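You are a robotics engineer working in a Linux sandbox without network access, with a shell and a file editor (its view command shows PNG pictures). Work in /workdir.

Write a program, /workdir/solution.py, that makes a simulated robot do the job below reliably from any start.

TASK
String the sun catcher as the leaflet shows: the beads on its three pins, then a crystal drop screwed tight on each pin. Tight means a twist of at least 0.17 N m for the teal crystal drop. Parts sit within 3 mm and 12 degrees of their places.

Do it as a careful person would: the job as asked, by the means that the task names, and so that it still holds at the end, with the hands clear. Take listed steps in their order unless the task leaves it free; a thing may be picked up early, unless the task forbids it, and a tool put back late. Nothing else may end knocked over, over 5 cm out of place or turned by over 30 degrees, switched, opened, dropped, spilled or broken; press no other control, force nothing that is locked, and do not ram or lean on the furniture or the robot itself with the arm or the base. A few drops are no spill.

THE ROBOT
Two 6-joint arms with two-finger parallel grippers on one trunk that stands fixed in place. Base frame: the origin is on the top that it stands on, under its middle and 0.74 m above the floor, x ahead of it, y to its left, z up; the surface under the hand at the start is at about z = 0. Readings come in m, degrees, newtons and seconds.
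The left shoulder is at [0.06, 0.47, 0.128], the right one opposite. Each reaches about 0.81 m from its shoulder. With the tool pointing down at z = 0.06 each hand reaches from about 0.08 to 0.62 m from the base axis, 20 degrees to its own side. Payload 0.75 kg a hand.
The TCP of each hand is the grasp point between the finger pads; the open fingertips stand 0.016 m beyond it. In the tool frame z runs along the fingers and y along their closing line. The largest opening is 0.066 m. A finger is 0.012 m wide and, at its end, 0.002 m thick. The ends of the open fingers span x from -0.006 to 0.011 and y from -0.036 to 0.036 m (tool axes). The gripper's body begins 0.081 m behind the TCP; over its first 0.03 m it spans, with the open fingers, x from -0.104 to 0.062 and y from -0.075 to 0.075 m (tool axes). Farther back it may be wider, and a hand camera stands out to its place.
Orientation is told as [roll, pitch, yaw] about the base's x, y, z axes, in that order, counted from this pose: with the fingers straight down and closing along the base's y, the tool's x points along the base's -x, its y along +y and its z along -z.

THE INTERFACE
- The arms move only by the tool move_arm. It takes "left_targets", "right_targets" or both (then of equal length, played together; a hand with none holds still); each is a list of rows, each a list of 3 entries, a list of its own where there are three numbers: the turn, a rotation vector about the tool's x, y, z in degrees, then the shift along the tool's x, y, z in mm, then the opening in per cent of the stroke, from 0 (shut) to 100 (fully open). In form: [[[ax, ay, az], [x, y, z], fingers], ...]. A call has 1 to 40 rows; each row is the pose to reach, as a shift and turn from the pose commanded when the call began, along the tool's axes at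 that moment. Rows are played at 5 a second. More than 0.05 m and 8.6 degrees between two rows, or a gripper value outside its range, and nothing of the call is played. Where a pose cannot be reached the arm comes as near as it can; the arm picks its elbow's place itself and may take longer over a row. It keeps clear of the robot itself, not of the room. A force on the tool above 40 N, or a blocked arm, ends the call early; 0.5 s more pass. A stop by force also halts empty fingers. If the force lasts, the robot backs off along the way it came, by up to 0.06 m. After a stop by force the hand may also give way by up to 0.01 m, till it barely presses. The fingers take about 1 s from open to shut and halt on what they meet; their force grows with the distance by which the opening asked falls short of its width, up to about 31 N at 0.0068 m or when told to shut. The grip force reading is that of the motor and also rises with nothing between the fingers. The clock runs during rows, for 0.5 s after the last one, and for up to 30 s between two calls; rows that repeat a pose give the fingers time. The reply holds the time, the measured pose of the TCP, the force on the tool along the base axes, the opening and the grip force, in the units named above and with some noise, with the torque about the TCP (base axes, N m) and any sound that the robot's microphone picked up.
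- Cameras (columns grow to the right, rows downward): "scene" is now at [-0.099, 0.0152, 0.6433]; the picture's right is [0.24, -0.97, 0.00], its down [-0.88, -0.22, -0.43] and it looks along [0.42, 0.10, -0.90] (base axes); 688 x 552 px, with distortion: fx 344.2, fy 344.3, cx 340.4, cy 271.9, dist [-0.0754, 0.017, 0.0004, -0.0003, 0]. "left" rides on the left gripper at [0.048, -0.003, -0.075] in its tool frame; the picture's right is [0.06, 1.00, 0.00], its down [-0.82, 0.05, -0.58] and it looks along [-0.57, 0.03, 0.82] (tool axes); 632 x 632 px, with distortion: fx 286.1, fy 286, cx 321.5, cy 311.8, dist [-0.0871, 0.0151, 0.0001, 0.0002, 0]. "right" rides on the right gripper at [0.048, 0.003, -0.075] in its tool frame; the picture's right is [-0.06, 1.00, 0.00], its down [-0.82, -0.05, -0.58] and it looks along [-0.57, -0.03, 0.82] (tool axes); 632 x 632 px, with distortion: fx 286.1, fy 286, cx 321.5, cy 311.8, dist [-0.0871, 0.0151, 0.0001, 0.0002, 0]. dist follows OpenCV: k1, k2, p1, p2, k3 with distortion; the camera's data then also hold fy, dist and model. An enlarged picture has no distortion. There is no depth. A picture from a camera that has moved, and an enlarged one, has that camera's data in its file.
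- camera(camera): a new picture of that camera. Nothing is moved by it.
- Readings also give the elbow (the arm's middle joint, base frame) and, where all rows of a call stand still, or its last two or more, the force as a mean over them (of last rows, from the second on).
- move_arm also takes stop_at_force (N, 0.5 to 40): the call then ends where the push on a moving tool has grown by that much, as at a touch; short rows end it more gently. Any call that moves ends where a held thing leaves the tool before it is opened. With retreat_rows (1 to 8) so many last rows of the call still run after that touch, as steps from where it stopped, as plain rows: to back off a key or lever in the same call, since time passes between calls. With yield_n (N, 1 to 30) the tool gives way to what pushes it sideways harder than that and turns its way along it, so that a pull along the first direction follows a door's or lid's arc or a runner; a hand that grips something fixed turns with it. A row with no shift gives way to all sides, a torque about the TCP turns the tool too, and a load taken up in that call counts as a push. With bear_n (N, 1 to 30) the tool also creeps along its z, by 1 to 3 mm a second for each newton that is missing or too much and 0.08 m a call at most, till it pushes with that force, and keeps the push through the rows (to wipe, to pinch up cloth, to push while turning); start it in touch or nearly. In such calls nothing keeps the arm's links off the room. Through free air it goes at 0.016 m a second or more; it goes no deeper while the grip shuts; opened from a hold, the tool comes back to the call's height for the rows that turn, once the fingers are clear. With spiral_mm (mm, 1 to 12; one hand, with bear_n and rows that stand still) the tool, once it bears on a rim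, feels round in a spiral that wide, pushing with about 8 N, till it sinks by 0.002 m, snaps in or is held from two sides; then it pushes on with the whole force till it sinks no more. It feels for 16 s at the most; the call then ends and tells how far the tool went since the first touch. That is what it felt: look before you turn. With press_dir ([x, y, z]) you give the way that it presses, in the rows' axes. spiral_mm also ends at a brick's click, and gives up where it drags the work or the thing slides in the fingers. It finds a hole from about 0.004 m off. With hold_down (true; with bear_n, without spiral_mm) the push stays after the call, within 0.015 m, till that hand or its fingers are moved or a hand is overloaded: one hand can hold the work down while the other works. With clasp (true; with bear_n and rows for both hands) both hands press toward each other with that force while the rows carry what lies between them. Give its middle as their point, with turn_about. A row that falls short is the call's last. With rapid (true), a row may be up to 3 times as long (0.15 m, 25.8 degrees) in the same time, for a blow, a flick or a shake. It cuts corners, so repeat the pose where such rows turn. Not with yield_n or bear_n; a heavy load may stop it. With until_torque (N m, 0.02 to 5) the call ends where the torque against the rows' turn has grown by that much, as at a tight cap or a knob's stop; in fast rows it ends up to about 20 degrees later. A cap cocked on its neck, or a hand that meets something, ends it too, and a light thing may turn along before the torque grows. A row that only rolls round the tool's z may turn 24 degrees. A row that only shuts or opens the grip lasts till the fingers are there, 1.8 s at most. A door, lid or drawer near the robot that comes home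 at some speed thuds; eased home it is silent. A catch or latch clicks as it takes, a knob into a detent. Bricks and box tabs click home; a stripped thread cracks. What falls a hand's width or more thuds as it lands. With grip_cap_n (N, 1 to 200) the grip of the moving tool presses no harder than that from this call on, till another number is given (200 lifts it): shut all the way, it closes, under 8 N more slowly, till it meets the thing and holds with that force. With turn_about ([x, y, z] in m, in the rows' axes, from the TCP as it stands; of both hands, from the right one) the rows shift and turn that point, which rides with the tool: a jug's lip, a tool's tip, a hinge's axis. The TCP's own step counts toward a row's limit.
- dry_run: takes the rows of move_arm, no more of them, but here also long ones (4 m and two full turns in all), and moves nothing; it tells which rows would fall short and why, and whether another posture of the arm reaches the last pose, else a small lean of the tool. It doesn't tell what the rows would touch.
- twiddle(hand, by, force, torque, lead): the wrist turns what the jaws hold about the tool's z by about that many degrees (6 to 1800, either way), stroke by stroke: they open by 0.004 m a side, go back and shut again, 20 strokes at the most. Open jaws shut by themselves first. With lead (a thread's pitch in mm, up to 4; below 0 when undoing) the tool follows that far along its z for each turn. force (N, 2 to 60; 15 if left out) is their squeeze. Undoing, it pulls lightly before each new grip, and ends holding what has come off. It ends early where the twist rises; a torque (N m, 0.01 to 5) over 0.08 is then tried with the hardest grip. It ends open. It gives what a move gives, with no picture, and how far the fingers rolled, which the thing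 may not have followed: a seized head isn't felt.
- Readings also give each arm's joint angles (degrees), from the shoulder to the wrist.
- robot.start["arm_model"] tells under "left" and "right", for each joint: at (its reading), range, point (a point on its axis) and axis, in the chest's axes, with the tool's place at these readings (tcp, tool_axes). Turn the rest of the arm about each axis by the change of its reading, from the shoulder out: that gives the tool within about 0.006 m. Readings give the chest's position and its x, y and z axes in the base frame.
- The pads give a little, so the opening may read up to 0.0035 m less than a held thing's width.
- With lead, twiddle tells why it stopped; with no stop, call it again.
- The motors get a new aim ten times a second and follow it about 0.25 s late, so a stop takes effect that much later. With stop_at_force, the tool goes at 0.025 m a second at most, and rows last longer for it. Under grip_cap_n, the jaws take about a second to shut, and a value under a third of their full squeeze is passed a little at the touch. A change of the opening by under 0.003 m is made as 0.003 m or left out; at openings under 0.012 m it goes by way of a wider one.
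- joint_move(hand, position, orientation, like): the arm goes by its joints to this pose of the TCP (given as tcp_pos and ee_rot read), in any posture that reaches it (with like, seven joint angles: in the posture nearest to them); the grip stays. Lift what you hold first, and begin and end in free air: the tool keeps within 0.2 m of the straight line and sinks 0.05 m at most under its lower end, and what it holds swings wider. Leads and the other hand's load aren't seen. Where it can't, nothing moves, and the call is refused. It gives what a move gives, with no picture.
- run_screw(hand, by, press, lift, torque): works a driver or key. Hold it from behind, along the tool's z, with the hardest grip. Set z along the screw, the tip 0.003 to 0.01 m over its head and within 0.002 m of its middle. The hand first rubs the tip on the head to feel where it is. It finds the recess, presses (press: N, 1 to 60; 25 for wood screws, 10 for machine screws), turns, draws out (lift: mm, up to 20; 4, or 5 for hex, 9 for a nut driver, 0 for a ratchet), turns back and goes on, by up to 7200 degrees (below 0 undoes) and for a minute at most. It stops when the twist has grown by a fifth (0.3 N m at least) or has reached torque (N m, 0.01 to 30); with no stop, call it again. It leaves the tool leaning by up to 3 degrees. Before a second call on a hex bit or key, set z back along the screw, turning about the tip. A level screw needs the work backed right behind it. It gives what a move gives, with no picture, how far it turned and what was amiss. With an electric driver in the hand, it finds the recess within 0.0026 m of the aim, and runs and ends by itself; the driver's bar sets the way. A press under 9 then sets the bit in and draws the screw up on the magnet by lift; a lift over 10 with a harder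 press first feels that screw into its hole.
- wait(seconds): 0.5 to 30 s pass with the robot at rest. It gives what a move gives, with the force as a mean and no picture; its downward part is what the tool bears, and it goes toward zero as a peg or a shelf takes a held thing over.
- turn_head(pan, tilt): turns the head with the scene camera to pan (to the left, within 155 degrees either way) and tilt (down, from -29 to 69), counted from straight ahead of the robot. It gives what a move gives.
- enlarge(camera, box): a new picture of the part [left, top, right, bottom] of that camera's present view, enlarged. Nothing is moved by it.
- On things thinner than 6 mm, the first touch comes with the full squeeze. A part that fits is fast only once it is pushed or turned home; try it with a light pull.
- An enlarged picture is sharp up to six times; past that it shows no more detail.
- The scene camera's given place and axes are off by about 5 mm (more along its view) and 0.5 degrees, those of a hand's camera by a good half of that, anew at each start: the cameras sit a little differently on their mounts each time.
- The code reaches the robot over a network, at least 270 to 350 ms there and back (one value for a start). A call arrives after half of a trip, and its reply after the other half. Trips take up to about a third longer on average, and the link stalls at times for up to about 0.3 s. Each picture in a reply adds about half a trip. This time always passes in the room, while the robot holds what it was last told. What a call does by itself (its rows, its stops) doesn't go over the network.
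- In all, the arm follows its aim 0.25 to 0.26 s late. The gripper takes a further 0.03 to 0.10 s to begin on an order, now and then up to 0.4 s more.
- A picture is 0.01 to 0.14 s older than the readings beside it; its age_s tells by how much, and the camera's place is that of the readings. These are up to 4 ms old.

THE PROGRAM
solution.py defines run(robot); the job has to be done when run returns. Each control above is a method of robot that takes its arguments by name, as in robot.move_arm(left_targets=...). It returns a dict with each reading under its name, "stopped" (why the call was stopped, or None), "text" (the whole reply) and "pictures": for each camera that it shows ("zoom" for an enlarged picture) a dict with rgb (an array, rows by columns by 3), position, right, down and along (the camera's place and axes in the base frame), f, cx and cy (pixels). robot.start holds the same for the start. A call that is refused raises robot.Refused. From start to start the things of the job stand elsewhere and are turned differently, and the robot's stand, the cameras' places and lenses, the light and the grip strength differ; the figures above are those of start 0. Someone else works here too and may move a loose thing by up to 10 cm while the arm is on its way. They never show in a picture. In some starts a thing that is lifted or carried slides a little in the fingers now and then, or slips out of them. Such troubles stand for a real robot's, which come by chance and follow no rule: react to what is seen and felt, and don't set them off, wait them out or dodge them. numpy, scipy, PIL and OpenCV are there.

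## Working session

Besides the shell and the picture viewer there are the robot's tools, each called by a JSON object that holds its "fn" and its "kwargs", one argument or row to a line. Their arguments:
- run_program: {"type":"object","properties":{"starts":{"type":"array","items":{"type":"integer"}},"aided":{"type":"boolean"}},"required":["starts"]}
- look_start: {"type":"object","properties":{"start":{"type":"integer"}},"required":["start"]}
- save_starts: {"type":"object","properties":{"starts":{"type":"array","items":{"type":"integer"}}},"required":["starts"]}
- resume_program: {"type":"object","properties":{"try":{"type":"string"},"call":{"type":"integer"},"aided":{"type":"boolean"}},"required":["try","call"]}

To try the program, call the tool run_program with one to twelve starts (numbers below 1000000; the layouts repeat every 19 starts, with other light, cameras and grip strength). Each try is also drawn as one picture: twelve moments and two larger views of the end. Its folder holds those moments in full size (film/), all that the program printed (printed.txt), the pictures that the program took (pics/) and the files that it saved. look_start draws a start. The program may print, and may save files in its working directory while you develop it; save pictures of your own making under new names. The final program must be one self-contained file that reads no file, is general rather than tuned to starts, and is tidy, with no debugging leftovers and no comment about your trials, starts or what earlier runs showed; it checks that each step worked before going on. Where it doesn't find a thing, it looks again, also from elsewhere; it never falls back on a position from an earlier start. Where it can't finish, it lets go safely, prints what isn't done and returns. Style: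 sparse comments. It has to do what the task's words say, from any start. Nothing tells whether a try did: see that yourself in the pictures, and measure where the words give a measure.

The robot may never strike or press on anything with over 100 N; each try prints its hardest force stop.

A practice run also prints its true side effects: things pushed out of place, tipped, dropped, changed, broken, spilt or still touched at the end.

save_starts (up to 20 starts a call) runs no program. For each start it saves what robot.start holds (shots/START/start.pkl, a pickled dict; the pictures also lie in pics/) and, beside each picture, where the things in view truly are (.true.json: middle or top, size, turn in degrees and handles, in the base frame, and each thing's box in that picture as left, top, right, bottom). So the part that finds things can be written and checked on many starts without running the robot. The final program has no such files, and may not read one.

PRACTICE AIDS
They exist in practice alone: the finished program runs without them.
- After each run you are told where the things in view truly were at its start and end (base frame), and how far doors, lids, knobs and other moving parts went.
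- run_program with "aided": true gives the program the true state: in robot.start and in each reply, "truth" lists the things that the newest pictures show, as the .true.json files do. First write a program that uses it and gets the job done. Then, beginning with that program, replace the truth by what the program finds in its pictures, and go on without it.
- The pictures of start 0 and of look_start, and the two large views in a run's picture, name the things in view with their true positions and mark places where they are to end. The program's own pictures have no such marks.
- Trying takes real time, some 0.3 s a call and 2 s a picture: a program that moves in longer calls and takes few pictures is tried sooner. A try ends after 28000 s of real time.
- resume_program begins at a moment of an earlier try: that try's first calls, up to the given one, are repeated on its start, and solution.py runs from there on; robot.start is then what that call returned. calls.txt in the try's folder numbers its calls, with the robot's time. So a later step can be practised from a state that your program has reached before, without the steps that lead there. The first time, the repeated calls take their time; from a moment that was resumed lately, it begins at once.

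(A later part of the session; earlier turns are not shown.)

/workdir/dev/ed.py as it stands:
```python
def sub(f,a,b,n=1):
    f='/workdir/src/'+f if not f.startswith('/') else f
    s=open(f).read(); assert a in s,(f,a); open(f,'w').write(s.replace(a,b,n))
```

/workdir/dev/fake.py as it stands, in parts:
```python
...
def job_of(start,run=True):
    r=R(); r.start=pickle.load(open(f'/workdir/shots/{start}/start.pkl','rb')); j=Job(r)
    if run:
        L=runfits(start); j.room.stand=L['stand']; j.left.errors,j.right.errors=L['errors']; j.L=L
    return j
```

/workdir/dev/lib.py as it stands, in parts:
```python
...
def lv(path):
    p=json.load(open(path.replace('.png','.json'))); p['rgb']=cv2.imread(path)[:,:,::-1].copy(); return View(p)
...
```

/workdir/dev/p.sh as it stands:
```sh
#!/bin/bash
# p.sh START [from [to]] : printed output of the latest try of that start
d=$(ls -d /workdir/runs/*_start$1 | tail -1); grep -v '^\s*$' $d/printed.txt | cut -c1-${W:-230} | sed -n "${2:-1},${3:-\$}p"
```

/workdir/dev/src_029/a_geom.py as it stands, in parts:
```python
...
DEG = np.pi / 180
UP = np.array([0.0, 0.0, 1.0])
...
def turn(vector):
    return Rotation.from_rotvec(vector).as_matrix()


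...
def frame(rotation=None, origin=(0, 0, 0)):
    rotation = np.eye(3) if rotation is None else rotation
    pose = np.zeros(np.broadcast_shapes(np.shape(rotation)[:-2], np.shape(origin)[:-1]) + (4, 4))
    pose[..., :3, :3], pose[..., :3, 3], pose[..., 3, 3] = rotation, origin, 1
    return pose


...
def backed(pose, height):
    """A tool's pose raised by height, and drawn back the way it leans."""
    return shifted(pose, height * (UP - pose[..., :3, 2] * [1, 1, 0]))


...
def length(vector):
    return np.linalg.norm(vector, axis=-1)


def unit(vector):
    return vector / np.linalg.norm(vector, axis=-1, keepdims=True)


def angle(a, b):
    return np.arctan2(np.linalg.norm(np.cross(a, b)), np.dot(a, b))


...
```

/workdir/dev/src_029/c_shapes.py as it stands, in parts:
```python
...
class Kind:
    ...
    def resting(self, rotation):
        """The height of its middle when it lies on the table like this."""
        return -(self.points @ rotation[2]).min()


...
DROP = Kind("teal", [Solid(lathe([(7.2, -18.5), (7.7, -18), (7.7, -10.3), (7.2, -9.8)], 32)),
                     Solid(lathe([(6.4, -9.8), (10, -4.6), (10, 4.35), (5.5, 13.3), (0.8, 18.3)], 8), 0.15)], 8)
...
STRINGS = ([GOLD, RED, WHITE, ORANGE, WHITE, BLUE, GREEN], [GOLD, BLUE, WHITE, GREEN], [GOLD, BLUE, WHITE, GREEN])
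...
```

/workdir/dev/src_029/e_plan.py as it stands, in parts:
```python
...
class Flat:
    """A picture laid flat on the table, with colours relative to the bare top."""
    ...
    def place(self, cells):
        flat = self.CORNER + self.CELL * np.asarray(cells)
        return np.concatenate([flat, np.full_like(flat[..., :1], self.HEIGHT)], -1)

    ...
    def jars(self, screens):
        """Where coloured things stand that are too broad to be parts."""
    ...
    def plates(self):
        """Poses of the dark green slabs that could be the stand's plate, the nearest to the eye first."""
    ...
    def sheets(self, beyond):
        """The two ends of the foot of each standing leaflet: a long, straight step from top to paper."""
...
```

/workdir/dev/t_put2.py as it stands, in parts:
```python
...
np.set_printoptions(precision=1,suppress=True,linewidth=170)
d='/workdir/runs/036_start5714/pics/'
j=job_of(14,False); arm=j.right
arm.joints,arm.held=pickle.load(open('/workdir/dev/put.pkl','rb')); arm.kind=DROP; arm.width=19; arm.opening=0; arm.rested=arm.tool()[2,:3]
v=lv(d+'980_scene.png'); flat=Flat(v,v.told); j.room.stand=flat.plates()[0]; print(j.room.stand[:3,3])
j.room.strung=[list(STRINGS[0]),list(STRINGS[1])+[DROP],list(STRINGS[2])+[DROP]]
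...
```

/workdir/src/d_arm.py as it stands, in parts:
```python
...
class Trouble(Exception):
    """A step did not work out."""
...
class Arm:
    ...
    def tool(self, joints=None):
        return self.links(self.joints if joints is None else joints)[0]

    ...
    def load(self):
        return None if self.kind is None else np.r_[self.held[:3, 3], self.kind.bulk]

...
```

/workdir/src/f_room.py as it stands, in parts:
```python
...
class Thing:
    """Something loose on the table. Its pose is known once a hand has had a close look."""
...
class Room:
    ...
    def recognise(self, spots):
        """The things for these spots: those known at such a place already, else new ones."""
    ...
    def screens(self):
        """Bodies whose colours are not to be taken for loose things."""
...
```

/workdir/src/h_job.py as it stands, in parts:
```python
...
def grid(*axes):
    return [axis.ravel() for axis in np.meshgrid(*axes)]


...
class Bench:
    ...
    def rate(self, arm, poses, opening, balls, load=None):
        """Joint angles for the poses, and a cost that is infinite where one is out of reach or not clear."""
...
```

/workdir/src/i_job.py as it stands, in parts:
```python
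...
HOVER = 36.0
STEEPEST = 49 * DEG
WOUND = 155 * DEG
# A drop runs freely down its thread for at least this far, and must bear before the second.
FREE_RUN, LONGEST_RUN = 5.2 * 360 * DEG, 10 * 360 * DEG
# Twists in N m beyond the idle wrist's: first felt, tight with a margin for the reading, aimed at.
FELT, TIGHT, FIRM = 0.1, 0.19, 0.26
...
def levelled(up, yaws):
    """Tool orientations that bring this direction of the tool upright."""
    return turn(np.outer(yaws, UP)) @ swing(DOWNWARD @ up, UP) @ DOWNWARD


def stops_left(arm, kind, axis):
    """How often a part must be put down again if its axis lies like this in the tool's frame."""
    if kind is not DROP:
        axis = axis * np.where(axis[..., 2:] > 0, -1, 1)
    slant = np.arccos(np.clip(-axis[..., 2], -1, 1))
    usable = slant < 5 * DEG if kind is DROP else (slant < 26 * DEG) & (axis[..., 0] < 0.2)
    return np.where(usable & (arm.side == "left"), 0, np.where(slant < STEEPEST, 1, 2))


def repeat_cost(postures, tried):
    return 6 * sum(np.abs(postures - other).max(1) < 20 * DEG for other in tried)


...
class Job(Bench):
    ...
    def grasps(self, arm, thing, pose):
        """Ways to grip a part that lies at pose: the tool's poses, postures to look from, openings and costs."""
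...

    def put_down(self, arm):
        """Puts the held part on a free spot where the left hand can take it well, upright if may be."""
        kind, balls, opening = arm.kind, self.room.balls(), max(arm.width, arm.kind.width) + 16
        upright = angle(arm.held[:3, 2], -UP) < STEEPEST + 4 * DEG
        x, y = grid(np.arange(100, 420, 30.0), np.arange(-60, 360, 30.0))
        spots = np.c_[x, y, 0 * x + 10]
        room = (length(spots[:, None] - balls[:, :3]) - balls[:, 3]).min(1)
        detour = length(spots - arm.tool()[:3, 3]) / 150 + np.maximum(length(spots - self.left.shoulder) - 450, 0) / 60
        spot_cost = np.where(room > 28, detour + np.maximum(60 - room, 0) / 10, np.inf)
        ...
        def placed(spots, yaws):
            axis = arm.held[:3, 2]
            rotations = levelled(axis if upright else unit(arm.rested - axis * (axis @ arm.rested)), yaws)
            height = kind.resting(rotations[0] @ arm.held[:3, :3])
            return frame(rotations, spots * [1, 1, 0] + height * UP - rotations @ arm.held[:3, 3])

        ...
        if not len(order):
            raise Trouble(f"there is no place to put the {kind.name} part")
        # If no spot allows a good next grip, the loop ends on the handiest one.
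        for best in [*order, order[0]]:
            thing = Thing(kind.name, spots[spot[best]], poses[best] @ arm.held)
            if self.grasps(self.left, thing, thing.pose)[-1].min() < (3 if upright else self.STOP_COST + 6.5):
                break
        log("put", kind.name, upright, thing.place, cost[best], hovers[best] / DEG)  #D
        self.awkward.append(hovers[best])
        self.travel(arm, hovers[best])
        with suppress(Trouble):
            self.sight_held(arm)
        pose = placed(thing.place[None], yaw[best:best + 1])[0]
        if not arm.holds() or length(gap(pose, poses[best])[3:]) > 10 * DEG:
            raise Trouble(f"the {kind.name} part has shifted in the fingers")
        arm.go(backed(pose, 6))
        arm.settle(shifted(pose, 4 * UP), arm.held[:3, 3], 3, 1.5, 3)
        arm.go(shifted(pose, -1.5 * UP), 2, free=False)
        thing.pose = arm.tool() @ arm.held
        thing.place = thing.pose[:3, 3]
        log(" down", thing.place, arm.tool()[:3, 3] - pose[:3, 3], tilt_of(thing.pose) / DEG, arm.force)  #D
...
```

```bash
cd /workdir && cp -r src dev/src_035 && python3 - <<'EOF'
import sys; sys.path.insert(0,'/workdir/dev')
from ed import sub
sub('i_job.py','''def stops_left(arm, kind, axis):''','''def placed(arm, stance, spots, yaws):
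    """Tool poses that rest the held part on these spots in one of the STANCES."""
    axis = arm.held[:3, 2]
    up = {"upright": axis, "aslant": axis - 0.15 * UP, "lying": arm.rested - axis * (axis @ arm.rested), "anyhow": -UP}
    rotations = levelled(unit(up[stance]), yaws)
    height = arm.kind.resting(rotations[0] @ arm.held[:3, :3])
    return frame(rotations, spots * [1, 1, 0] + height * UP - rotations @ arm.held[:3, 3])


def stops_left(arm, kind, axis):''')
sub('i_job.py','''WOUND = 155 * DEG
''','''WOUND = 155 * DEG
# Ways to put a part down, the best first. Set a little aslant, it still falls onto its foot.
STANCES = ("upright", "aslant", "lying", "anyhow")
''')
s=open('/workdir/src/i_job.py').read()
a=s.index('    def put_down(self, arm):'); b=s.index('        self.awkward.append(hovers[best])')
new='''    def free_spots(self, arm):
        """The handiest places for the held part, with a cost for each."""
        x, y = grid(np.arange(100, 420, 30.0), np.arange(-60, 360, 30.0))
        spots, balls = np.c_[x, y, 0 * x + 10], self.room.balls()
        room = (length(spots[:, None] - balls[:, :3]) - balls[:, 3]).min(1)
        detour = length(spots - arm.tool()[:3, 3]) / 150 + np.maximum(length(spots - self.left.shoulder) - 450, 0) / 60
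        cost = np.where(room > 28, detour + np.maximum(60 - room, 0) / 10, np.inf)
        best = np.argsort(cost)[:70]
        return spots[best], cost[best]

    def put_down(self, arm):
        """Puts the held part on a free spot where the left hand can take it well, upright if may be."""
        kind, balls, opening = arm.kind, self.room.balls(), max(arm.width, arm.kind.width) + 16
        spots, spot_cost = self.free_spots(arm)
        spot, yaw = grid(np.arange(len(spots)), np.arange(12) * 30 * DEG)
        for stance in STANCES if angle(arm.held[:3, 2], -UP) < STEEPEST + 4 * DEG else STANCES[2:]:
            poses = placed(arm, stance, spots[spot], yaw)
            cost = spot_cost[spot] + self.rate(arm, poses, opening, balls)[1]
            hovers, more = self.rate(arm, backed(poses, HOVER), opening, balls)
            cost += more + np.abs(hovers - arm.joints).sum(1) / (200 * DEG) + repeat_cost(hovers, self.awkward)
            order = np.argsort(cost)[:min(80, np.isfinite(cost).sum())]
            if len(order) > 2 * len(self.awkward):
                break
        else:
            self.awkward = []
            raise Trouble(f"there is no place to put the {kind.name} part")
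        # If no spot allows a good next grip, the loop ends on the handiest one.
        good = 3 if stance in STANCES[:2] else self.STOP_COST + 6.5
        for best in [*order, order[0]]:
            thing = Thing(kind.name, spots[spot[best]], poses[best] @ arm.held)
            if self.grasps(self.left, thing, thing.pose)[-1].min() < good:
                break
        log("put", kind.name, stance, thing.place, cost[best], hovers[best] / DEG)  #D
'''
s=s[:a]+new+s[b:]
s=s.replace('pose = placed(thing.place[None], yaw[best:best + 1])[0]','pose = placed(arm, stance, thing.place[None], yaw[best:best + 1])[0]')
open('/workdir/src/i_job.py','w').write(s)
EOF
cat dev/exp14.py; sed -n 1,100p src/a_geom.py
```

```text
_balls=Room.balls
def _full(self,spared=None,pin=None):
    keep=self.strung; self.strung=[list(STRINGS[0]),list(STRINGS[1])+[DROP],list(STRINGS[2])+[DROP]]
    try: return _balls(self,spared,pin)
    finally: self.strung=keep
_T=[None]
def _choose(self,kind):
    c=[t for t in self.room.loose(kind) if length(t.place-_T[0])<115]
    if not c: raise Trouble('target lost')
    return min(c,key=lambda t:length(t.place-_T[0]))
_pd=Job.put_down
def _put(self,arm):
    t=_pd(self,arm); _T[0]=t.place; return t
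def run(robot):
    job=Job(robot); job.persist(job.prepare); Job.choose=_choose; Job.put_down=_put
    things=[t for t in job.room.things if t.name in KINDS and job.room.is_near(t) and (t.name=='teal' or length(t.place[:2])<125 or length((t.place-job.left.shoulder)[:2])<180)]
    things.sort(key=lambda t:length(t.place[:2])); res=[]
    for name,place in [(t.name,t.place.copy()) for t in things]:
        Room.balls=_full if name=='teal' else _balls
        _T[0]=place; t0=job.left.time; print('TARGET',name,place)
        ok=job.persist(job.fetch,KINDS[name]); ok2=job.persist(job.empty_hands)
        res.append('RES %s %.0f,%.0f %s %s %.0fs'%(name,*place[:2],ok,ok2,job.left.time-t0))
    job.persist(job.stand_back); print('\n'.join(res))
"""Strings the sun catcher. Lengths are in mm, angles in radians unless named otherwise."""
import re
from contextlib import suppress
from functools import partial
from itertools import cycle, product

import cv2
import numpy as np
from scipy.linalg import block_diag
from scipy.optimize import least_squares
from scipy.spatial import ConvexHull
from scipy.spatial.transform import Rotation

DEG = np.pi / 180
UP = np.array([0.0, 0.0, 1.0])
DOWNWARD = np.diag([-1.0, 1.0, -1.0])


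# ---------------------------------------------------------------- geometry

def turn(vector):
    return Rotation.from_rotvec(vector).as_matrix()


def turn_of(matrix):
    return Rotation.from_matrix(matrix).as_rotvec()


def frame(rotation=None, origin=(0, 0, 0)):
    rotation = np.eye(3) if rotation is None else rotation
    pose = np.zeros(np.broadcast_shapes(np.shape(rotation)[:-2], np.shape(origin)[:-1]) + (4, 4))
    pose[..., :3, :3], pose[..., :3, 3], pose[..., 3, 3] = rotation, origin, 1
    return pose


def inverse(pose):
    return np.linalg.inv(pose)


def carry(pose, points):
    points = np.asarray(points, float)
    if points.ndim == 1:
        return pose[..., :3, :3] @ points + pose[..., :3, 3]
    return points @ np.swapaxes(pose[..., :3, :3], -1, -2) + pose[..., None, :3, 3]


def shifted(pose, shift):
    return frame(pose[..., :3, :3], pose[..., :3, 3] + shift)


def backed(pose, height):
    """A tool's pose raised by height, and drawn back the way it leans."""
    return shifted(pose, height * (UP - pose[..., :3, 2] * [1, 1, 0]))


def nudged(pose, step):
    return frame(turn(step[..., 3:]) @ pose[..., :3, :3], pose[..., :3, 3] + step[..., :3])


def gap(pose, other):
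    """The step that nudges other to pose."""
    rotation = pose[..., :3, :3] @ np.swapaxes(other[..., :3, :3], -1, -2)
    return np.concatenate([pose[..., :3, 3] - other[..., :3, 3], turn_of(rotation)], -1)


def length(vector):
    return np.linalg.norm(vector, axis=-1)


def unit(vector):
    return vector / np.linalg.norm(vector, axis=-1, keepdims=True)


def angle(a, b):
    return np.arctan2(np.linalg.norm(np.cross(a, b)), np.dot(a, b))


def swing(a, b):
    """The least rotation that takes direction a to direction b."""
    axis = np.cross(a, b)
    if np.linalg.norm(axis) < 1e-9:
        axis = np.cross(a, [0.3, 0.5, 0.8])
    return turn(unit(axis) * angle(a, b))


def squared(matrix):
    u, _, v = np.linalg.svd(np.asarray(matrix, float))
    return u @ v


def pointing_down(yaw, lean=0.0, cant=0.0):
    """Tool orientation; a positive lean tips the hand's camera side toward the table."""
    angles = np.stack(np.broadcast_arrays(yaw, cant, -np.asarray(lean)), -1)
    return Rotation.from_euler("ZXY", angles).as_matrix() @ DOWNWARD


def spread(along, across, axis):
    """A covariance with one deviation along the axis and another across it."""
    part = np.outer(axis, axis) / np.dot(axis, axis)
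    return along ** 2 * part + across ** 2 * (np.eye(3) - part)
```

```bash
cd /workdir && python3 - <<'EOF'
import sys; sys.path.insert(0,'/workdir/dev')
from ed import sub
sub('i_job.py','''            if len(order) > 2 * len(self.awkward):
                break
        else:
            self.awkward = []
''','''            if len(order) > len(self.awkward):
                break
        else:
''')
EOF
cat > dev/exp15.py <<'EOF'
_placed=placed
def placed(arm,stance,spots,yaws):
    return _placed(arm,'aslant' if stance=='upright' and arm.kind is DROP and angle(arm.held[:3,2],-UP)>20*DEG else stance,spots,yaws)
EOF
cat dev/exp14.py >> dev/exp15.py; sed -i "s/ and (t.name=='teal' or length(t.place\[:2\])<125 or length((t.place-job.left.shoulder)\[:2\])<180)\]/ and t.name=='teal']/" dev/exp15.py; grep -n 'things=\[t' dev/exp15.py
cat > dev/t_put3.py <<'EOF'
from fake import *
np.set_printoptions(precision=1,suppress=True,linewidth=170)
d='/workdir/runs/036_start5714/pics/'
j=job_of(14,False); arm=j.right
arm.joints,held=pickle.load(open('/workdir/dev/put.pkl','rb')); arm.kind=DROP; arm.width=19; arm.opening=0; arm.rested=arm.tool()[2,:3]
v=lv(d+'980_scene.png'); flat=Flat(v,v.told); j.room.stand=flat.plates()[0]
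j.room.strung=[list(STRINGS[0]),list(STRINGS[1])+[DROP],list(STRINGS[2])+[DROP]]
j.room.feet=flat.sheets(j.room.stand[0,3]+50); sc=j.room.screens(); j.room.jars=flat.jars(sc); j.room.things=[t for t in j.room.recognise(flat.spots(sc)) if t.name!='teal']
class Stop(Exception): pass
def tr(*a): raise Stop
j.travel=tr
import lib; lib.log=lambda *a: print(*a)
for extra in (0,1,1.5,2,4,6,8,20,-95,-99,-101):
    arm.held=frame(turn(np.array([0,-extra,0])*DEG)@held[:3,:3],held[:3,3]); j.awkward=[]
    print(round(angle(arm.held[:3,2],-UP)/DEG,1),end=' ')
    try: j.put_down(arm)
    except Stop: pass
    except Trouble as e: print(e)
EOF
cd dev && python3 t_put3.py; cd ..; dev/build.sh dev/exp15.py
```

```text
20:    things=[t for t in job.room.things if t.name in KINDS and job.room.is_near(t) and t.name=='teal']
46.7 put teal upright [130.  30.  10.] 6.294545842271847 [ 64.6  18.9 111.7  66.8  41.6  74.9]
47.7 put teal aslant [160.  90.  10.] 3.2880657769270174 [  87.4   22.4  102.7  -48.1   23.1 -113. ]
48.2 put teal aslant [160.  90.  10.] 3.2877326975679178 [  87.5   22.3  103.1  -49.8   22.7 -111.2]
48.7 put teal aslant [160.  90.  10.] 3.3990235873775276 [  87.6   22.2  103.5  -51.5   22.4 -109.5]
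50.7 put teal aslant [130.  30.  10.] 4.002810079749612 [ 65.4  18.6 110.6  62.7  41.1  79.3]
52.7 put teal aslant [130.  30.  10.] 5.606435557521637 [ 64.8  18.8 111.6  66.3  41.4  75.4]
54.7 put teal lying [130.  90.  10.] 3.151407398869207 [ 72.6  28.2  90.7  38.3  41.1 -72.4]
66.7 put teal lying [130.  90.  10.] 3.4902091594116706 [ 76.7  31.8  79.9  18.6  51.1 -52.9]
48.3 put teal upright [130.  60.  10.] 2.560552434158935 [  66.8   22.1  106.4   68.4   39.  -104.6]
52.3 put teal upright [130.  60.  10.] 2.6002406242145724 [  65.5   22.5  108.5   76.7   40.5 -113.4]
54.3 put teal lying [190.  60.  10.] 3.036317904470737 [  81.7   20.6  104.5  -29.9   23.7 -134.1]
1947 solution.py
```

{"fn": "run_program", "kwargs": {
  "starts": [5714,5702,5707,5709,5713,5718]
}}

```text
start 5714: the program ran to its end; ended at 427 s after 232 calls; force stops 0; side effects: none; picture: runs/037_start5714/film.png
truly, at the start (base frame, m): gold spacer bead middle [0.21, 0.308, 0.005], turned 23.0 degrees; blue barrel bead middle [0.242, 0.204, 0.01], turned 86.0 degrees; white pearl bead middle [0.211, -0.141, 0.008], turned -144.0 degrees; green faceted bead middle [0.282, 0.308, 0.008], turned 75.0 degrees; gold spacer bead middle [0.194, -0.228, 0.005], turned -21.0 degrees; red round bead middle [0.443, 0.287, 0.009], turned -111.0 degrees; white pearl bead middle [0.287, -0.125, 0.008], turned 89.0 degrees; orange faceted bead middle [0.194, 0.071, 0.01], turned -66.0 degrees; white pearl bead middle [0.402, -0.194, 0.008], turned -141.0 degrees; blue barrel bead middle [0.272, -0.199, 0.01], turned -77.0 degrees; green faceted bead middle [0.404, 0.06, 0.008], turned 137.0 degrees; gold spacer bead middle [0.365, 0.387, 0.005], turned 115.0 degrees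; blue barrel bead middle [0.359, 0.015, 0.01], turned 104.0 degrees; white pearl bead middle [0.258, -0.279, 0.008], turned -171.0 degrees; green faceted bead middle [0.133, 0.087, 0.008], turned -54.0 degrees; teal crystal drop middle [0.384, -0.121, 0.01], turned 76.0 degrees
truly, at the end (base frame, m): gold spacer bead middle [0.21, 0.308, 0.005], turned 23.0 degrees; blue barrel bead middle [0.242, 0.204, 0.01], turned 86.0 degrees; white pearl bead middle [0.211, -0.141, 0.008], turned -144.0 degrees; green faceted bead middle [0.282, 0.308, 0.008], turned 75.0 degrees; gold spacer bead middle [0.194, -0.228, 0.005], turned -21.0 degrees; red round bead middle [0.443, 0.287, 0.009], turned -111.0 degrees; white pearl bead middle [0.287, -0.125, 0.008], turned 89.0 degrees; orange faceted bead middle [0.194, 0.071, 0.01], turned -66.0 degrees; white pearl bead middle [0.402, -0.194, 0.008], turned -141.0 degrees; blue barrel bead middle [0.272, -0.199, 0.01], turned -77.0 degrees; green faceted bead middle [0.404, 0.06, 0.008], turned 137.0 degrees; gold spacer bead middle [0.365, 0.387, 0.005], turned 115.0 degrees; blue barrel bead middle [0.359, 0.015, 0.01], turned 104.0 degrees; white pearl bead middle [0.258, -0.279, 0.008], turned -171.0 degrees; green faceted bead middle [0.133, 0.087, 0.008], turned -54.0 degrees; teal crystal drop middle [0.162, -0.005, 0.019], turned -152.0 degrees

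start 5702: the program ran to its end; ended at 451 s after 260 calls; force stops 0; side effects: none; picture: runs/037_start5702/film.png
truly, at the start (base frame, m): gold spacer bead middle [0.368, 0.019, 0.005], turned 146.0 degrees; blue barrel bead middle [0.379, 0.137, 0.01], turned 92.0 degrees; white pearl bead middle [0.313, -0.199, 0.008], turned 27.0 degrees; green faceted bead middle [0.244, 0.406, 0.008], turned 53.0 degrees; gold spacer bead middle [0.081, 0.046, 0.005], turned 98.0 degrees; red round bead middle [0.233, 0.218, 0.009], turned -17.0 degrees; white pearl bead middle [0.416, -0.212, 0.008], turned -82.0 degrees; orange faceted bead middle [0.297, -0.079, 0.01], turned -47.0 degrees; white pearl bead middle [0.554, -0.198, 0.008], turned 111.0 degrees; blue barrel bead middle [0.194, -0.181, 0.01], turned -36.0 degrees; green faceted bead middle [0.117, 0.134, 0.008], turned -122.0 degrees; gold spacer bead middle [0.204, 0.051, 0.005], turned -170.0 degrees; blue barrel bead middle [0.206, 0.002, 0.01], turned 94.0 degrees; white pearl bead middle [0.366, 0.1, 0.008], turned 35.0 degrees; green faceted bead middle [0.151, 0.059, 0.008], turned -126.0 degrees; teal crystal drop middle [0.229, -0.121, 0.01], turned -68.0 degrees
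truly, at the end (base frame, m): gold spacer bead middle [0.368, 0.019, 0.005], turned 146.0 degrees; blue barrel bead middle [0.379, 0.137, 0.01], turned 92.0 degrees; white pearl bead middle [0.313, -0.199, 0.008], turned 27.0 degrees; green faceted bead middle [0.244, 0.406, 0.008], turned 53.0 degrees; gold spacer bead middle [0.081, 0.046, 0.005], turned 98.0 degrees; red round bead middle [0.233, 0.218, 0.009], turned -17.0 degrees; white pearl bead middle [0.416, -0.212, 0.008], turned -82.0 degrees; orange faceted bead middle [0.297, -0.079, 0.01], turned -47.0 degrees; white pearl bead middle [0.554, -0.198, 0.008], turned 111.0 degrees; blue barrel bead middle [0.194, -0.181, 0.01], turned -36.0 degrees; green faceted bead middle [0.117, 0.134, 0.008], turned -122.0 degrees; gold spacer bead middle [0.204, 0.051, 0.005], turned -170.0 degrees; blue barrel bead middle [0.206, 0.002, 0.01], turned 94.0 degrees; white pearl bead middle [0.366, 0.1, 0.008], turned 35.0 degrees; green faceted bead middle [0.151, 0.059, 0.008], turned -126.0 degrees; teal crystal drop middle [0.132, -0.031, 0.019], turned 2.0 degrees

start 5707: the program ran to its end; ended at 361 s after 216 calls; force stops 0; side effects: none; picture: runs/037_start5707/film.png
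truly, at the start (base frame, m): gold spacer bead middle [0.411, 0.092, 0.005], turned 0.0 degrees; blue barrel bead middle [0.344, 0.276, 0.01], turned 114.0 degrees; white pearl bead middle [0.08, -0.208, 0.008], turned 122.0 degrees; green faceted bead middle [0.382, 0.01, 0.008], turned -32.0 degrees; gold spacer bead middle [0.093, -0.049, 0.005], turned -89.0 degrees; red round bead middle [0.174, 0.082, 0.009], turned -125.0 degrees; white pearl bead middle [0.405, -0.03, 0.008], turned -177.0 degrees; orange faceted bead middle [0.344, 0.324, 0.01], turned 105.0 degrees; white pearl bead middle [0.297, -0.236, 0.008], turned 99.0 degrees; blue barrel bead middle [0.219, 0.026, 0.01], turned -4.0 degrees; green faceted bead middle [0.269, 0.315, 0.008], turned -119.0 degrees; gold spacer bead middle [0.303, 0.198, 0.005], turned -35.0 degrees; blue barrel bead middle [0.382, 0.152, 0.01], turned -156.0 degrees; white pearl bead middle [0.135, 0.101, 0.008], turned 86.0 degrees; green faceted bead middle [0.216, 0.164, 0.008], turned -108.0 degrees; teal crystal drop middle [0.313, -0.135, 0.01], turned -23.0 degrees
truly, at the end (base frame, m): gold spacer bead middle [0.411, 0.092, 0.005], turned 0.0 degrees; blue barrel bead middle [0.344, 0.276, 0.01], turned 114.0 degrees; white pearl bead middle [0.08, -0.208, 0.008], turned 122.0 degrees; green faceted bead middle [0.382, 0.01, 0.008], turned -32.0 degrees; gold spacer bead middle [0.093, -0.049, 0.005], turned -89.0 degrees; red round bead middle [0.174, 0.082, 0.009], turned -125.0 degrees; white pearl bead middle [0.405, -0.03, 0.008], turned -177.0 degrees; orange faceted bead middle [0.344, 0.324, 0.01], turned 105.0 degrees; white pearl bead middle [0.297, -0.236, 0.008], turned 99.0 degrees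; blue barrel bead middle [0.219, 0.026, 0.01], turned -4.0 degrees; green faceted bead middle [0.269, 0.315, 0.008], turned -119.0 degrees; gold spacer bead middle [0.303, 0.198, 0.005], turned -35.0 degrees; blue barrel bead middle [0.382, 0.152, 0.01], turned -156.0 degrees; white pearl bead middle [0.135, 0.101, 0.008], turned 86.0 degrees; green faceted bead middle [0.216, 0.164, 0.008], turned -108.0 degrees; teal crystal drop middle [0.128, 0.029, 0.019], turned 60.0 degrees

start 5709: the program ran to its end; ended at 443 s after 271 calls; force stops 0; side effects: none; picture: runs/037_start5709/film.png
truly, at the start (base frame, m): gold spacer bead middle [0.221, 0.192, 0.005], turned -73.0 degrees; blue barrel bead middle [0.143, 0.279, 0.01], turned -174.0 degrees; white pearl bead middle [0.294, -0.163, 0.008], turned -169.0 degrees; green faceted bead middle [0.286, 0.3, 0.008], turned -21.0 degrees; gold spacer bead middle [0.391, 0.092, 0.005], turned -127.0 degrees; red round bead middle [0.449, 0.15, 0.009], turned -130.0 degrees; white pearl bead middle [0.384, -0.049, 0.008], turned -70.0 degrees; orange faceted bead middle [0.208, 0.127, 0.01], turned 71.0 degrees; white pearl bead middle [0.402, -0.15, 0.008], turned 113.0 degrees; blue barrel bead middle [0.153, 0.081, 0.01], turned -165.0 degrees; green faceted bead middle [0.185, 0.021, 0.008], turned 178.0 degrees; gold spacer bead middle [0.153, 0.22, 0.005], turned 12.0 degrees; blue barrel bead middle [0.384, 0.138, 0.01], turned -36.0 degrees; white pearl bead middle [0.153, -0.135, 0.008], turned 173.0 degrees; green faceted bead middle [0.391, 0.005, 0.008], turned 42.0 degrees; teal crystal drop middle [0.481, -0.174, 0.01], turned 154.0 degrees
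truly, at the end (base frame, m): gold spacer bead middle [0.221, 0.192, 0.005], turned -73.0 degrees; blue barrel bead middle [0.143, 0.279, 0.01], turned -174.0 degrees; white pearl bead middle [0.294, -0.163, 0.008], turned -169.0 degrees; green faceted bead middle [0.286, 0.3, 0.008], turned -21.0 degrees; gold spacer bead middle [0.391, 0.092, 0.005], turned -127.0 degrees; red round bead middle [0.449, 0.15, 0.009], turned -130.0 degrees; white pearl bead middle [0.384, -0.049, 0.008], turned -70.0 degrees; orange faceted bead middle [0.208, 0.127, 0.01], turned 71.0 degrees; white pearl bead middle [0.402, -0.15, 0.008], turned 113.0 degrees; blue barrel bead middle [0.153, 0.081, 0.01], turned -165.0 degrees; green faceted bead middle [0.185, 0.021, 0.008], turned 178.0 degrees; gold spacer bead middle [0.153, 0.22, 0.005], turned 12.0 degrees; blue barrel bead middle [0.384, 0.138, 0.01], turned -36.0 degrees; white pearl bead middle [0.153, -0.135, 0.008], turned 173.0 degrees; green faceted bead middle [0.391, 0.005, 0.008], turned 42.0 degrees; teal crystal drop middle [0.103, 0.15, 0.019], turned 161.0 degrees

start 5713: the program ran to its end; ended at 544 s after 327 calls; force stops 0; side effects: none; picture: runs/037_start5713/film.png
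truly, at the start (base frame, m): gold spacer bead middle [0.493, 0.362, 0.005], turned -50.0 degrees; blue barrel bead middle [0.202, 0.154, 0.01], turned -165.0 degrees; white pearl bead middle [0.076, -0.026, 0.008], turned 14.0 degrees; green faceted bead middle [0.124, -0.061, 0.008], turned 101.0 degrees; gold spacer bead middle [0.19, 0.115, 0.005], turned -1.0 degrees; red round bead middle [0.211, -0.019, 0.009], turned -55.0 degrees; white pearl bead middle [0.135, -0.16, 0.008], turned 65.0 degrees; orange faceted bead middle [0.447, 0.289, 0.01], turned 5.0 degrees; white pearl bead middle [0.411, 0.015, 0.008], turned -7.0 degrees; blue barrel bead middle [0.151, -0.01, 0.01], turned 93.0 degrees; green faceted bead middle [0.109, 0.119, 0.008], turned 134.0 degrees; gold spacer bead middle [0.253, 0.388, 0.005], turned -159.0 degrees; blue barrel bead middle [0.157, -0.115, 0.01], turned 120.0 degrees; white pearl bead middle [0.212, -0.122, 0.008], turned 156.0 degrees; green faceted bead middle [0.242, 0.285, 0.008], turned -45.0 degrees; teal crystal drop middle [0.047, -0.073, 0.01], turned 20.0 degrees
truly, at the end (base frame, m): gold spacer bead middle [0.493, 0.362, 0.005], turned -50.0 degrees; blue barrel bead middle [0.202, 0.154, 0.01], turned -165.0 degrees; white pearl bead middle [0.076, -0.026, 0.008], turned 14.0 degrees; green faceted bead middle [0.124, -0.061, 0.008], turned 101.0 degrees; red round bead middle [0.211, -0.019, 0.009], turned -55.0 degrees; white pearl bead middle [0.135, -0.16, 0.008], turned 65.0 degrees; orange faceted bead middle [0.447, 0.289, 0.01], turned 5.0 degrees; white pearl bead middle [0.411, 0.015, 0.008], turned -7.0 degrees; blue barrel bead middle [0.151, -0.01, 0.01], turned 93.0 degrees; green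 faceted bead middle [0.109, 0.119, 0.008], turned 134.0 degrees; gold spacer bead middle [0.253, 0.388, 0.005], turned -159.0 degrees; white pearl bead middle [0.212, -0.122, 0.008], turned 156.0 degrees; teal crystal drop middle [0.055, -0.076, 0.01], turned -91.0 degrees; teal crystal drop middle [0.277, 0.202, 0.01], turned 146.0 degrees; teal crystal drop middle [0.364, 0.068, 0.01], turned -153.0 degrees; purple round bead middle [0.235, -0.066, 0.009], turned 64.0 degrees

start 5718: the program ran to its end; ended at 423 s after 243 calls; force stops 0; side effects: none; picture: runs/037_start5718/film.png
truly, at the start (base frame, m): gold spacer bead middle [0.08, 0.242, 0.005], turned -169.0 degrees; blue barrel bead middle [0.296, 0.302, 0.01], turned 51.0 degrees; white pearl bead middle [0.269, -0.131, 0.008], turned -91.0 degrees; green faceted bead middle [0.237, 0.295, 0.008], turned -61.0 degrees; gold spacer bead middle [0.152, -0.159, 0.005], turned -39.0 degrees; red round bead middle [0.397, 0.427, 0.009], turned 106.0 degrees; white pearl bead middle [0.388, -0.082, 0.008], turned 164.0 degrees; orange faceted bead middle [0.311, 0.382, 0.01], turned -144.0 degrees; white pearl bead middle [0.281, -0.015, 0.008], turned 127.0 degrees; blue barrel bead middle [0.38, 0.207, 0.01], turned -95.0 degrees; green faceted bead middle [0.163, 0.25, 0.008], turned 113.0 degrees; gold spacer bead middle [0.161, 0.344, 0.005], turned -93.0 degrees; blue barrel bead middle [0.167, 0.151, 0.01], turned -32.0 degrees; white pearl bead middle [0.107, 0.156, 0.008], turned 100.0 degrees; green faceted bead middle [0.077, 0.326, 0.008], turned -88.0 degrees; teal crystal drop middle [0.425, -0.029, 0.01], turned 38.0 degrees
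truly, at the end (base frame, m): gold spacer bead middle [0.08, 0.242, 0.005], turned -169.0 degrees; blue barrel bead middle [0.296, 0.302, 0.01], turned 51.0 degrees; white pearl bead middle [0.269, -0.131, 0.008], turned -91.0 degrees; green faceted bead middle [0.237, 0.295, 0.008], turned -61.0 degrees; gold spacer bead middle [0.152, -0.159, 0.005], turned -39.0 degrees; red round bead middle [0.397, 0.427, 0.009], turned 106.0 degrees; white pearl bead middle [0.388, -0.082, 0.008], turned 164.0 degrees; orange faceted bead middle [0.311, 0.382, 0.01], turned -144.0 degrees; white pearl bead middle [0.281, -0.015, 0.008], turned 127.0 degrees; blue barrel bead middle [0.38, 0.207, 0.01], turned -95.0 degrees; green faceted bead middle [0.163, 0.25, 0.008], turned 113.0 degrees; gold spacer bead middle [0.161, 0.344, 0.005], turned -93.0 degrees; blue barrel bead middle [0.167, 0.151, 0.01], turned -32.0 degrees; white pearl bead middle [0.107, 0.156, 0.008], turned 100.0 degrees; green faceted bead middle [0.077, 0.326, 0.008], turned -88.0 degrees; teal crystal drop middle [0.16, 0.06, 0.019], turned -60.0 degrees
```

```bash
cd /workdir && for s in 5714 5702 5707 5709 5713 5718; do echo == $s; dev/p.sh $s | grep -E '^(RES|Trouble|put|TARGET| at| down|STOP)' | cut -c1-120 | head -60; done 2>&1 | cut -c1-110 | head -190
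```

```text
== 5714
TARGET teal [ 95.9 235.5   8. ]
 at [ 95.4 233.4   9.5] dz -0.86 tilt 90.23
 at [ 95.4 233.9   9.7] dz -0.45 tilt 90.22
put teal upright [100. 210.  10.] 1.4 [106.6  13.3 117.1 -24.9  83.2 149. ]
 down [100.3 210.5  18.9] [ 0.3  0.6 -0.3] 5.88 [-0.6 -0.5 -1.4]
 at [ 98.2 209.5  18.1] dz -0.42 tilt 0.02
put teal upright [100. 210.  10.] 0.35 [ 81.   -8.1 133.    2.8  54.7 111.9]
 down [100.7 210.5  17.9] [ 0.7  0.5 -0.6] 0.02 [0.8 0.7 0.3]
TARGET teal [138.3 333.7   8. ]
 at [137.9 330.2  10.4] dz 0.44 tilt 89.96
 at [137.8 329.6  10.2] dz 0.19 tilt 90.08
put teal lying [160. 270.  10.] 1.77 [ 30.   -2.9 137.7  35.   66.9  42.4]
 down [159.3 269.2   9.9] [-0.7 -0.8 -0.1] 89.64 [-0.3  0.4  4.9]
 at [158.7 271.4   9.8] dz -0.13 tilt 90.27
put teal upright [190. 150.  10.] 1.86 [ 96.2   8.2 125.2 -46.1  62.5 126.6]
 down [190.4 149.2  19.4] [ 0.4 -0.8  0.3] 5.85 [ 0.8 -2.3  0. ]
 at [187.6 149.   18.3] dz -0.24 tilt 0.13
put teal upright [190. 150.  10.] 0.38 [ 67.7   6.6 114.9   2.6  58.9  98.6]
 down [189.8 149.6  18.2] [-0.2 -0.4 -0.3] 0.11 [-0.3  0.4  2.4]
TARGET teal [ 391.2 -117.5    8. ]
 at [ 383.5 -120.1    8. ] dz -2.47 tilt 89.88
 at [ 384.9 -123.2    8.2] dz -2.97 tilt 90.52
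put teal upright [190.   0.  10.] 3.98 [ 91.1  18.1 108.9 -52.3  45.1 -84.2]
 down [192.1   1.1  18.4] [ 2.   1.1 -0.7] 5.37 [ 0.5  0.2 -0.9]
 at [193.3   2.   18. ] dz -0.69 tilt 0.37
put teal upright [160.   0.  10.] 1.2 [ 77.1  28.6  81.2   2.8  69.1 -71.6]
 down [160.9  -1.7  18.1] [ 0.9 -1.6 -0.4] 0.35 [ 0.9 -5.1  2.2]
RES teal 96,235 True True 79s
RES teal 138,334 True True 116s
RES teal 391,-117 True True 142s
== 5702
TARGET teal [ 228.3 -115.5    8. ]
Trouble: a teal part is not where it was seen.
 at [ 239.  -196.6   10.2] dz 0.98 tilt 89.94
 at [ 239.  -197.7    9.6] dz -0.35 tilt 90.1
put teal upright [130. -30.  10.] 3.48 [ 59.   21.6 102.8  47.7  63.1  62.4]
 down [129.4 -29.2  18. ] [-0.6  0.7 -1.1] 5.65 [ 0.5  1.  -0.1]
 at [132.8 -30.3  20.1] dz 2.12 tilt 0.51
 at [132.6 -30.2  19.9] dz 1.91 tilt 0.52
put teal upright [130. -30.  10.] 1.47 [82.5 33.3 73.1 -1.  71.8 54. ]
 down [129.6 -29.9  20. ] [-0.4  0.2  1.5] 0.41 [-0.1  4.  -0.1]
TARGET teal [111.2 358.3   8. ]
 at [103.9 353.5  10.8] dz 1.05 tilt 90.6
 at [104.2 353.5  10.5] dz 0.62 tilt 90.29
put teal lying [160. 330.  10.] 2.39 [ 72.6  10.5 124.5 -12.6  85.3 -10.7]
 down [159.5 328.7  10.2] [-0.5 -1.2  0.3] 89.81 [ 0.2  1.7 -0.1]
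 at [158.7 331.6  10.1] dz 0.76 tilt 90.78
put teal upright [190. 300.  10.] 1.39 [  17.8    2.6  132.3   30.3   77.  -146.4]
 down [190.2 299.6  19.2] [ 0.2 -0.4  0.1] 5.94 [-0.1  0.3  2.1]
 at [193.3 300.6  18.2] dz -0.31 tilt 0.39
put teal upright [160. 270.  10.] 0.58 [ 63.1 -15.9 140.6   0.3  53.7 -56.1]
 down [160.7 270.5  18. ] [ 0.7  0.5 -0.5] 0.02 [-1.2  0.6  2.8]
TARGET teal [292.6 275.9   8. ]
 at [289.7 272.8   9. ] dz -1.12 tilt 89.53
put teal lying [280. 300.  10.] 0.47 [ 38.1  -4.7 130.8   0.2  52.6 -81. ]
 down [278.7 300.2   9.7] [-1.3  0.2 -0.3] 89.94 [-1.7  2.3  0.1]
 at [278.2 301.   10.2] dz 0.28 tilt 90.37
put teal upright [280. 300.  10.] 1.28 [ 66.4  10.7 120.5 -34.   77.4 143.4]
 down [280.8 298.9  19.4] [ 0.8 -1.1  0.3] 5.75 [0.3 1.3 0.1]
 at [279.2 296.2  18.5] dz -0.19 tilt 0.4
put teal upright [280. 300.  10.] 0.38 [ 38.5  -6.2 130.8  -1.2  53.3 100.3]
 down [281.1 299.4  18. ] [ 1.1 -0.6 -0.5] 0.19 [0.7 0.2 3.2]
RES teal 228,-116 True True 149s
RES teal 111,358 True True 112s
RES teal 293,276 True True 103s
== 5707
TARGET teal [176.8 275.2   8. ]
 at [168.4 269.4   9.3] dz -0.96 tilt 90.04
 at [166.6 269.1   9.6] dz -0.65 tilt 90.64
put teal upright [190. 270.  10.] 1.33 [  23.2    4.6  130.1   34.1   76.  -146.6]
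 down [190.9 269.4  19. ] [ 0.9 -0.5 -0.1] 5.98 [-0.7  0.1  0.9]
 at [194.5 270.4  18. ] dz -0.6 tilt 0.28
put teal upright [190. 270.  10.] 0.35 [ 57.  -12.5 137.5   0.2  54.3 -95.2]
 down [190.5 269.2  17.7] [ 0.5 -0.8 -0.8] 0.1 [ 0.2 -2.1  0.2]
TARGET teal [ 316.6 -130.2    8. ]
 at [ 316.  -133.5   10.9] dz 2.74 tilt 89.89
 at [ 316.4 -133.4   10.8] dz 1.14 tilt 89.81
put teal upright [130.  30.  10.] 2.83 [ 64.6   9.6 120.9  55.4  38.2  81. ]
 down [129.6  27.5  19.5] [-0.4 -2.4  0.4] 5.08 [ 0.8 -1.5 -0.1]
 at [131.9  29.4  19.5] dz 0.84 tilt 0.55
put teal upright [130.  30.  10.] 0.56 [ 81.5  22.1  91.6   0.   64.9 139.3]
 down [130.   30.1  19.1] [-0.   0.1  0.7] 0.15 [-0.8  1.7 -0.6]
TARGET teal [372.3 240.4   8. ]
 at [362.2 235.5   9.9] dz -0.22 tilt 90.28
 at [362.1 235.5   9.5] dz -0.53 tilt 90.46
put teal lying [130. 180.  10.] 2.24 [ 76.9  -1.4 126.5  -0.2  53.6  14.8]
 down [130.6 179.6  10.3] [ 0.6 -0.4  0.3] 89.8 [-0.5  0.7  5.1]
 at [129.6 178.7  10.8] dz 1.09 tilt 90.47
put teal upright [100. 180.  10.] 1.75 [  55.    13.   117.3   34.1   78.9 -142.7]
 down [ 99.9 179.   19.9] [-0.1 -1.   0.7] 5.58 [-0.1  2.   3.3]
 at [102.6 178.7  18.9] dz 0.47 tilt 0.1
put teal upright [100. 180.  10.] 0.37 [  82.1   -3.   127.2    0.7   55.  -100.5]
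 down [100.5 179.5  18.7] [ 0.5 -0.4  0.2] 0.36 [0.7 1.1 3.4]
RES teal 177,275 True True 77s
RES teal 317,-130 True True 89s
RES teal 372,240 True True 109s
== 5709
TARGET teal [174.4 385.9   8. ]
 at [167.  379.4   8.7] dz -1.8 tilt 90.03
 at [166.9 379.2   9.2] dz -1.17 tilt 90.27
put teal lying [220. 330.  10.] 0.76 [ 49.2  11.9 117.6  -7.   84.2  -7.6]
 down [219.8 329.7   8.7] [-0.2 -0.3 -1.3] 90.21 [-1.3  1.5  2.4]
 at [221.4 326.    8.9] dz -0.68 tilt 90.41
put teal upright [220. 270.  10.] 1.54 [  21.4    8.6  124.    32.    78.2 -143.8]
 down [221.  269.   18.5] [ 0.9 -0.9 -0.6] 6.01 [-0.6  0.1  1. ]
 at [223.4 269.6  17.4] dz -1.32 tilt 0.12
put teal upright [220. 270.  10.] 0.34 [ 51.5  -9.4 134.   -0.4  54.6 -98. ]
 down [220.1 269.2  17.1] [ 0.1 -0.8 -1.4] 0.22 [ 0.1 -1.   3.6]
TARGET teal [351.8 340.7   8. ]
 at [343.6 339.    8.8] dz -1.31 tilt 90.01
 at [343.3 339.9   9.8] dz -0.32 tilt 90.16
put teal upright [400. 330.  10.] 1.33 [   7.1   33.8   82.3   23.3   98.  -146.2]
 down [400.2 330.1  18.5] [ 0.2  0.1 -0.6] 5.53 [0.8 0.2 2.2]
 at [402.6 331.   17.4] dz -1.31 tilt 0.08
put teal upright [400. 330.  10.] 0.35 [  22.2   10.   110.4    0.1   59.  -127.5]
 down [400.5 330.2  17.1] [ 0.5  0.2 -1.4] 0.11 [ 0.3  0.  -1.1]
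TARGET teal [ 486.1 -177.3    8. ]
 at [ 478.7 -175.2   10.5] dz 0.48 tilt 89.9
 at [ 479.4 -175.3   10.7] dz 0.72 tilt 89.69
put teal lying [100. 150.  10.] 4.09 [88.  48.1 48.  -4.7 68.5 29.7]
 down [ 99.2 150.6   9.7] [-0.8  0.6 -0.3] 89.97 [0.  5.9 0.3]
 at [ 99.8 149.1  10.2] dz 0.24 tilt 90.46
put teal upright [100. 150.  10.] 1.72 [113.8  -1.2 137.7 -55.8  53.1 -56.9]
 down [101.2 148.9  19.6] [ 1.1 -1.1  0.4] 5.37 [0.6 0.8 0.7]
 at [ 98.2 150.6  18.4] dz -0.11 tilt 0.31
 at [ 98.5 150.5  18.4] dz -0.18 tilt 0.33
put teal upright [100. 150.  10.] 0.35 [  82.9    2.6  120.2   -0.3   56.8 -126.5]
 down [ 99.8 148.9  18.5] [-0.2 -1.1 -0. ] 0.15 [-0.3  0.2  0.5]
RES teal 174,386 True True 114s
RES teal 352,341 True True 70s
RES teal 486,-177 True True 170s
== 5713
TARGET teal [ 44.6 -72.6   8. ]
 at [ 45.6 -73.5  10.8] dz 1.48 tilt 90.06
 at [ 45.4 -73.1  10.5] dz 0.45 tilt 90.39
STOP  -0.3, -0.1]
Trouble: the left arm was stopped: out of reach.
 at [ 45.8 -73.4  10.4] dz 0.47 tilt 90.19
STOP  -0.3, -0.1]
Trouble: the left arm was stopped: out of reach.
 at [ 45.8 -73.2  10.3] dz 0.32 tilt 90.15
 at [ 45.6 -73.5  10.2] dz 0.21 tilt 90.17
 at [ 45.8 -73.3  10.2] dz 0.37 tilt 90.18
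STOP -0.3, -0.1]
Trouble: the left arm was stopped: out of reach.
 at [ 45.7 -73.2  10.1] dz 0.16 tilt 90.46
 at [ 45.7 -73.   10.2] dz 0.29 tilt 90.49
 at [ 46.  -73.   10.2] dz 0.23 tilt 90.47
STOP  -0.3, -0.1]
Trouble: the left arm was stopped: out of reach.
 at [ 45.8 -73.5  10.3] dz 0.27 tilt 90.14
 at [ 45.7 -73.3  10.3] dz 0.45 tilt 90.17
 at [ 45.5 -73.4  10.2] dz 0.31 tilt 90.19
STOP -0.3, -0.1]
Trouble: the left arm was stopped: out of reach.
 at [ 44.9 -73.6   9.9] dz -0.01 tilt 90.49
 at [ 46.  -73.3  10.3] dz 0.36 tilt 90.46
 at [ 45.8 -73.2  10.2] dz 0.2 tilt 90.44
STOP , -0.3, -0.1]
Trouble: the left arm was stopped: out of reach.
 at [ 45.6 -73.3  10.3] dz 0.31 tilt 90.31
 at [ 45.5 -73.3   9.9] dz -0.11 tilt 90.16
 at [ 53.4 -76.3   9.9] dz 4.06 tilt 90.16
Trouble: the left arm has no clear way.
Trouble: the left arm has no clear way.
Trouble: the left arm has no clear way.
Trouble: the left arm has no clear way.
Trouble: the left arm has no clear way.
Trouble: the left arm has no clear way.
Trouble: the left arm has no clear way.
Trouble: the left arm has no clear way.
Trouble: the left arm has no clear way.
Trouble: the left arm has no clear way.
Trouble: the left arm has no clear way.
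Trouble: the left arm has no clear way.
Trouble: the left arm has no clear way.
Trouble: the left arm has no clear way.
Trouble: the left arm has no clear way.
Trouble: the left arm has no clear way.
Trouble: the left arm has no clear way.
Trouble: the left arm has no clear way.
TARGET teal [281.2 202.8   8. ]
Trouble: the left arm has no clear way.
Trouble: the left arm has no clear way.
Trouble: the left arm has no clear way.
Trouble: the left arm has no clear way.
Trouble: the left arm has no clear way.
Trouble: the left arm has no clear way.
Trouble: the left arm has no clear way.
```

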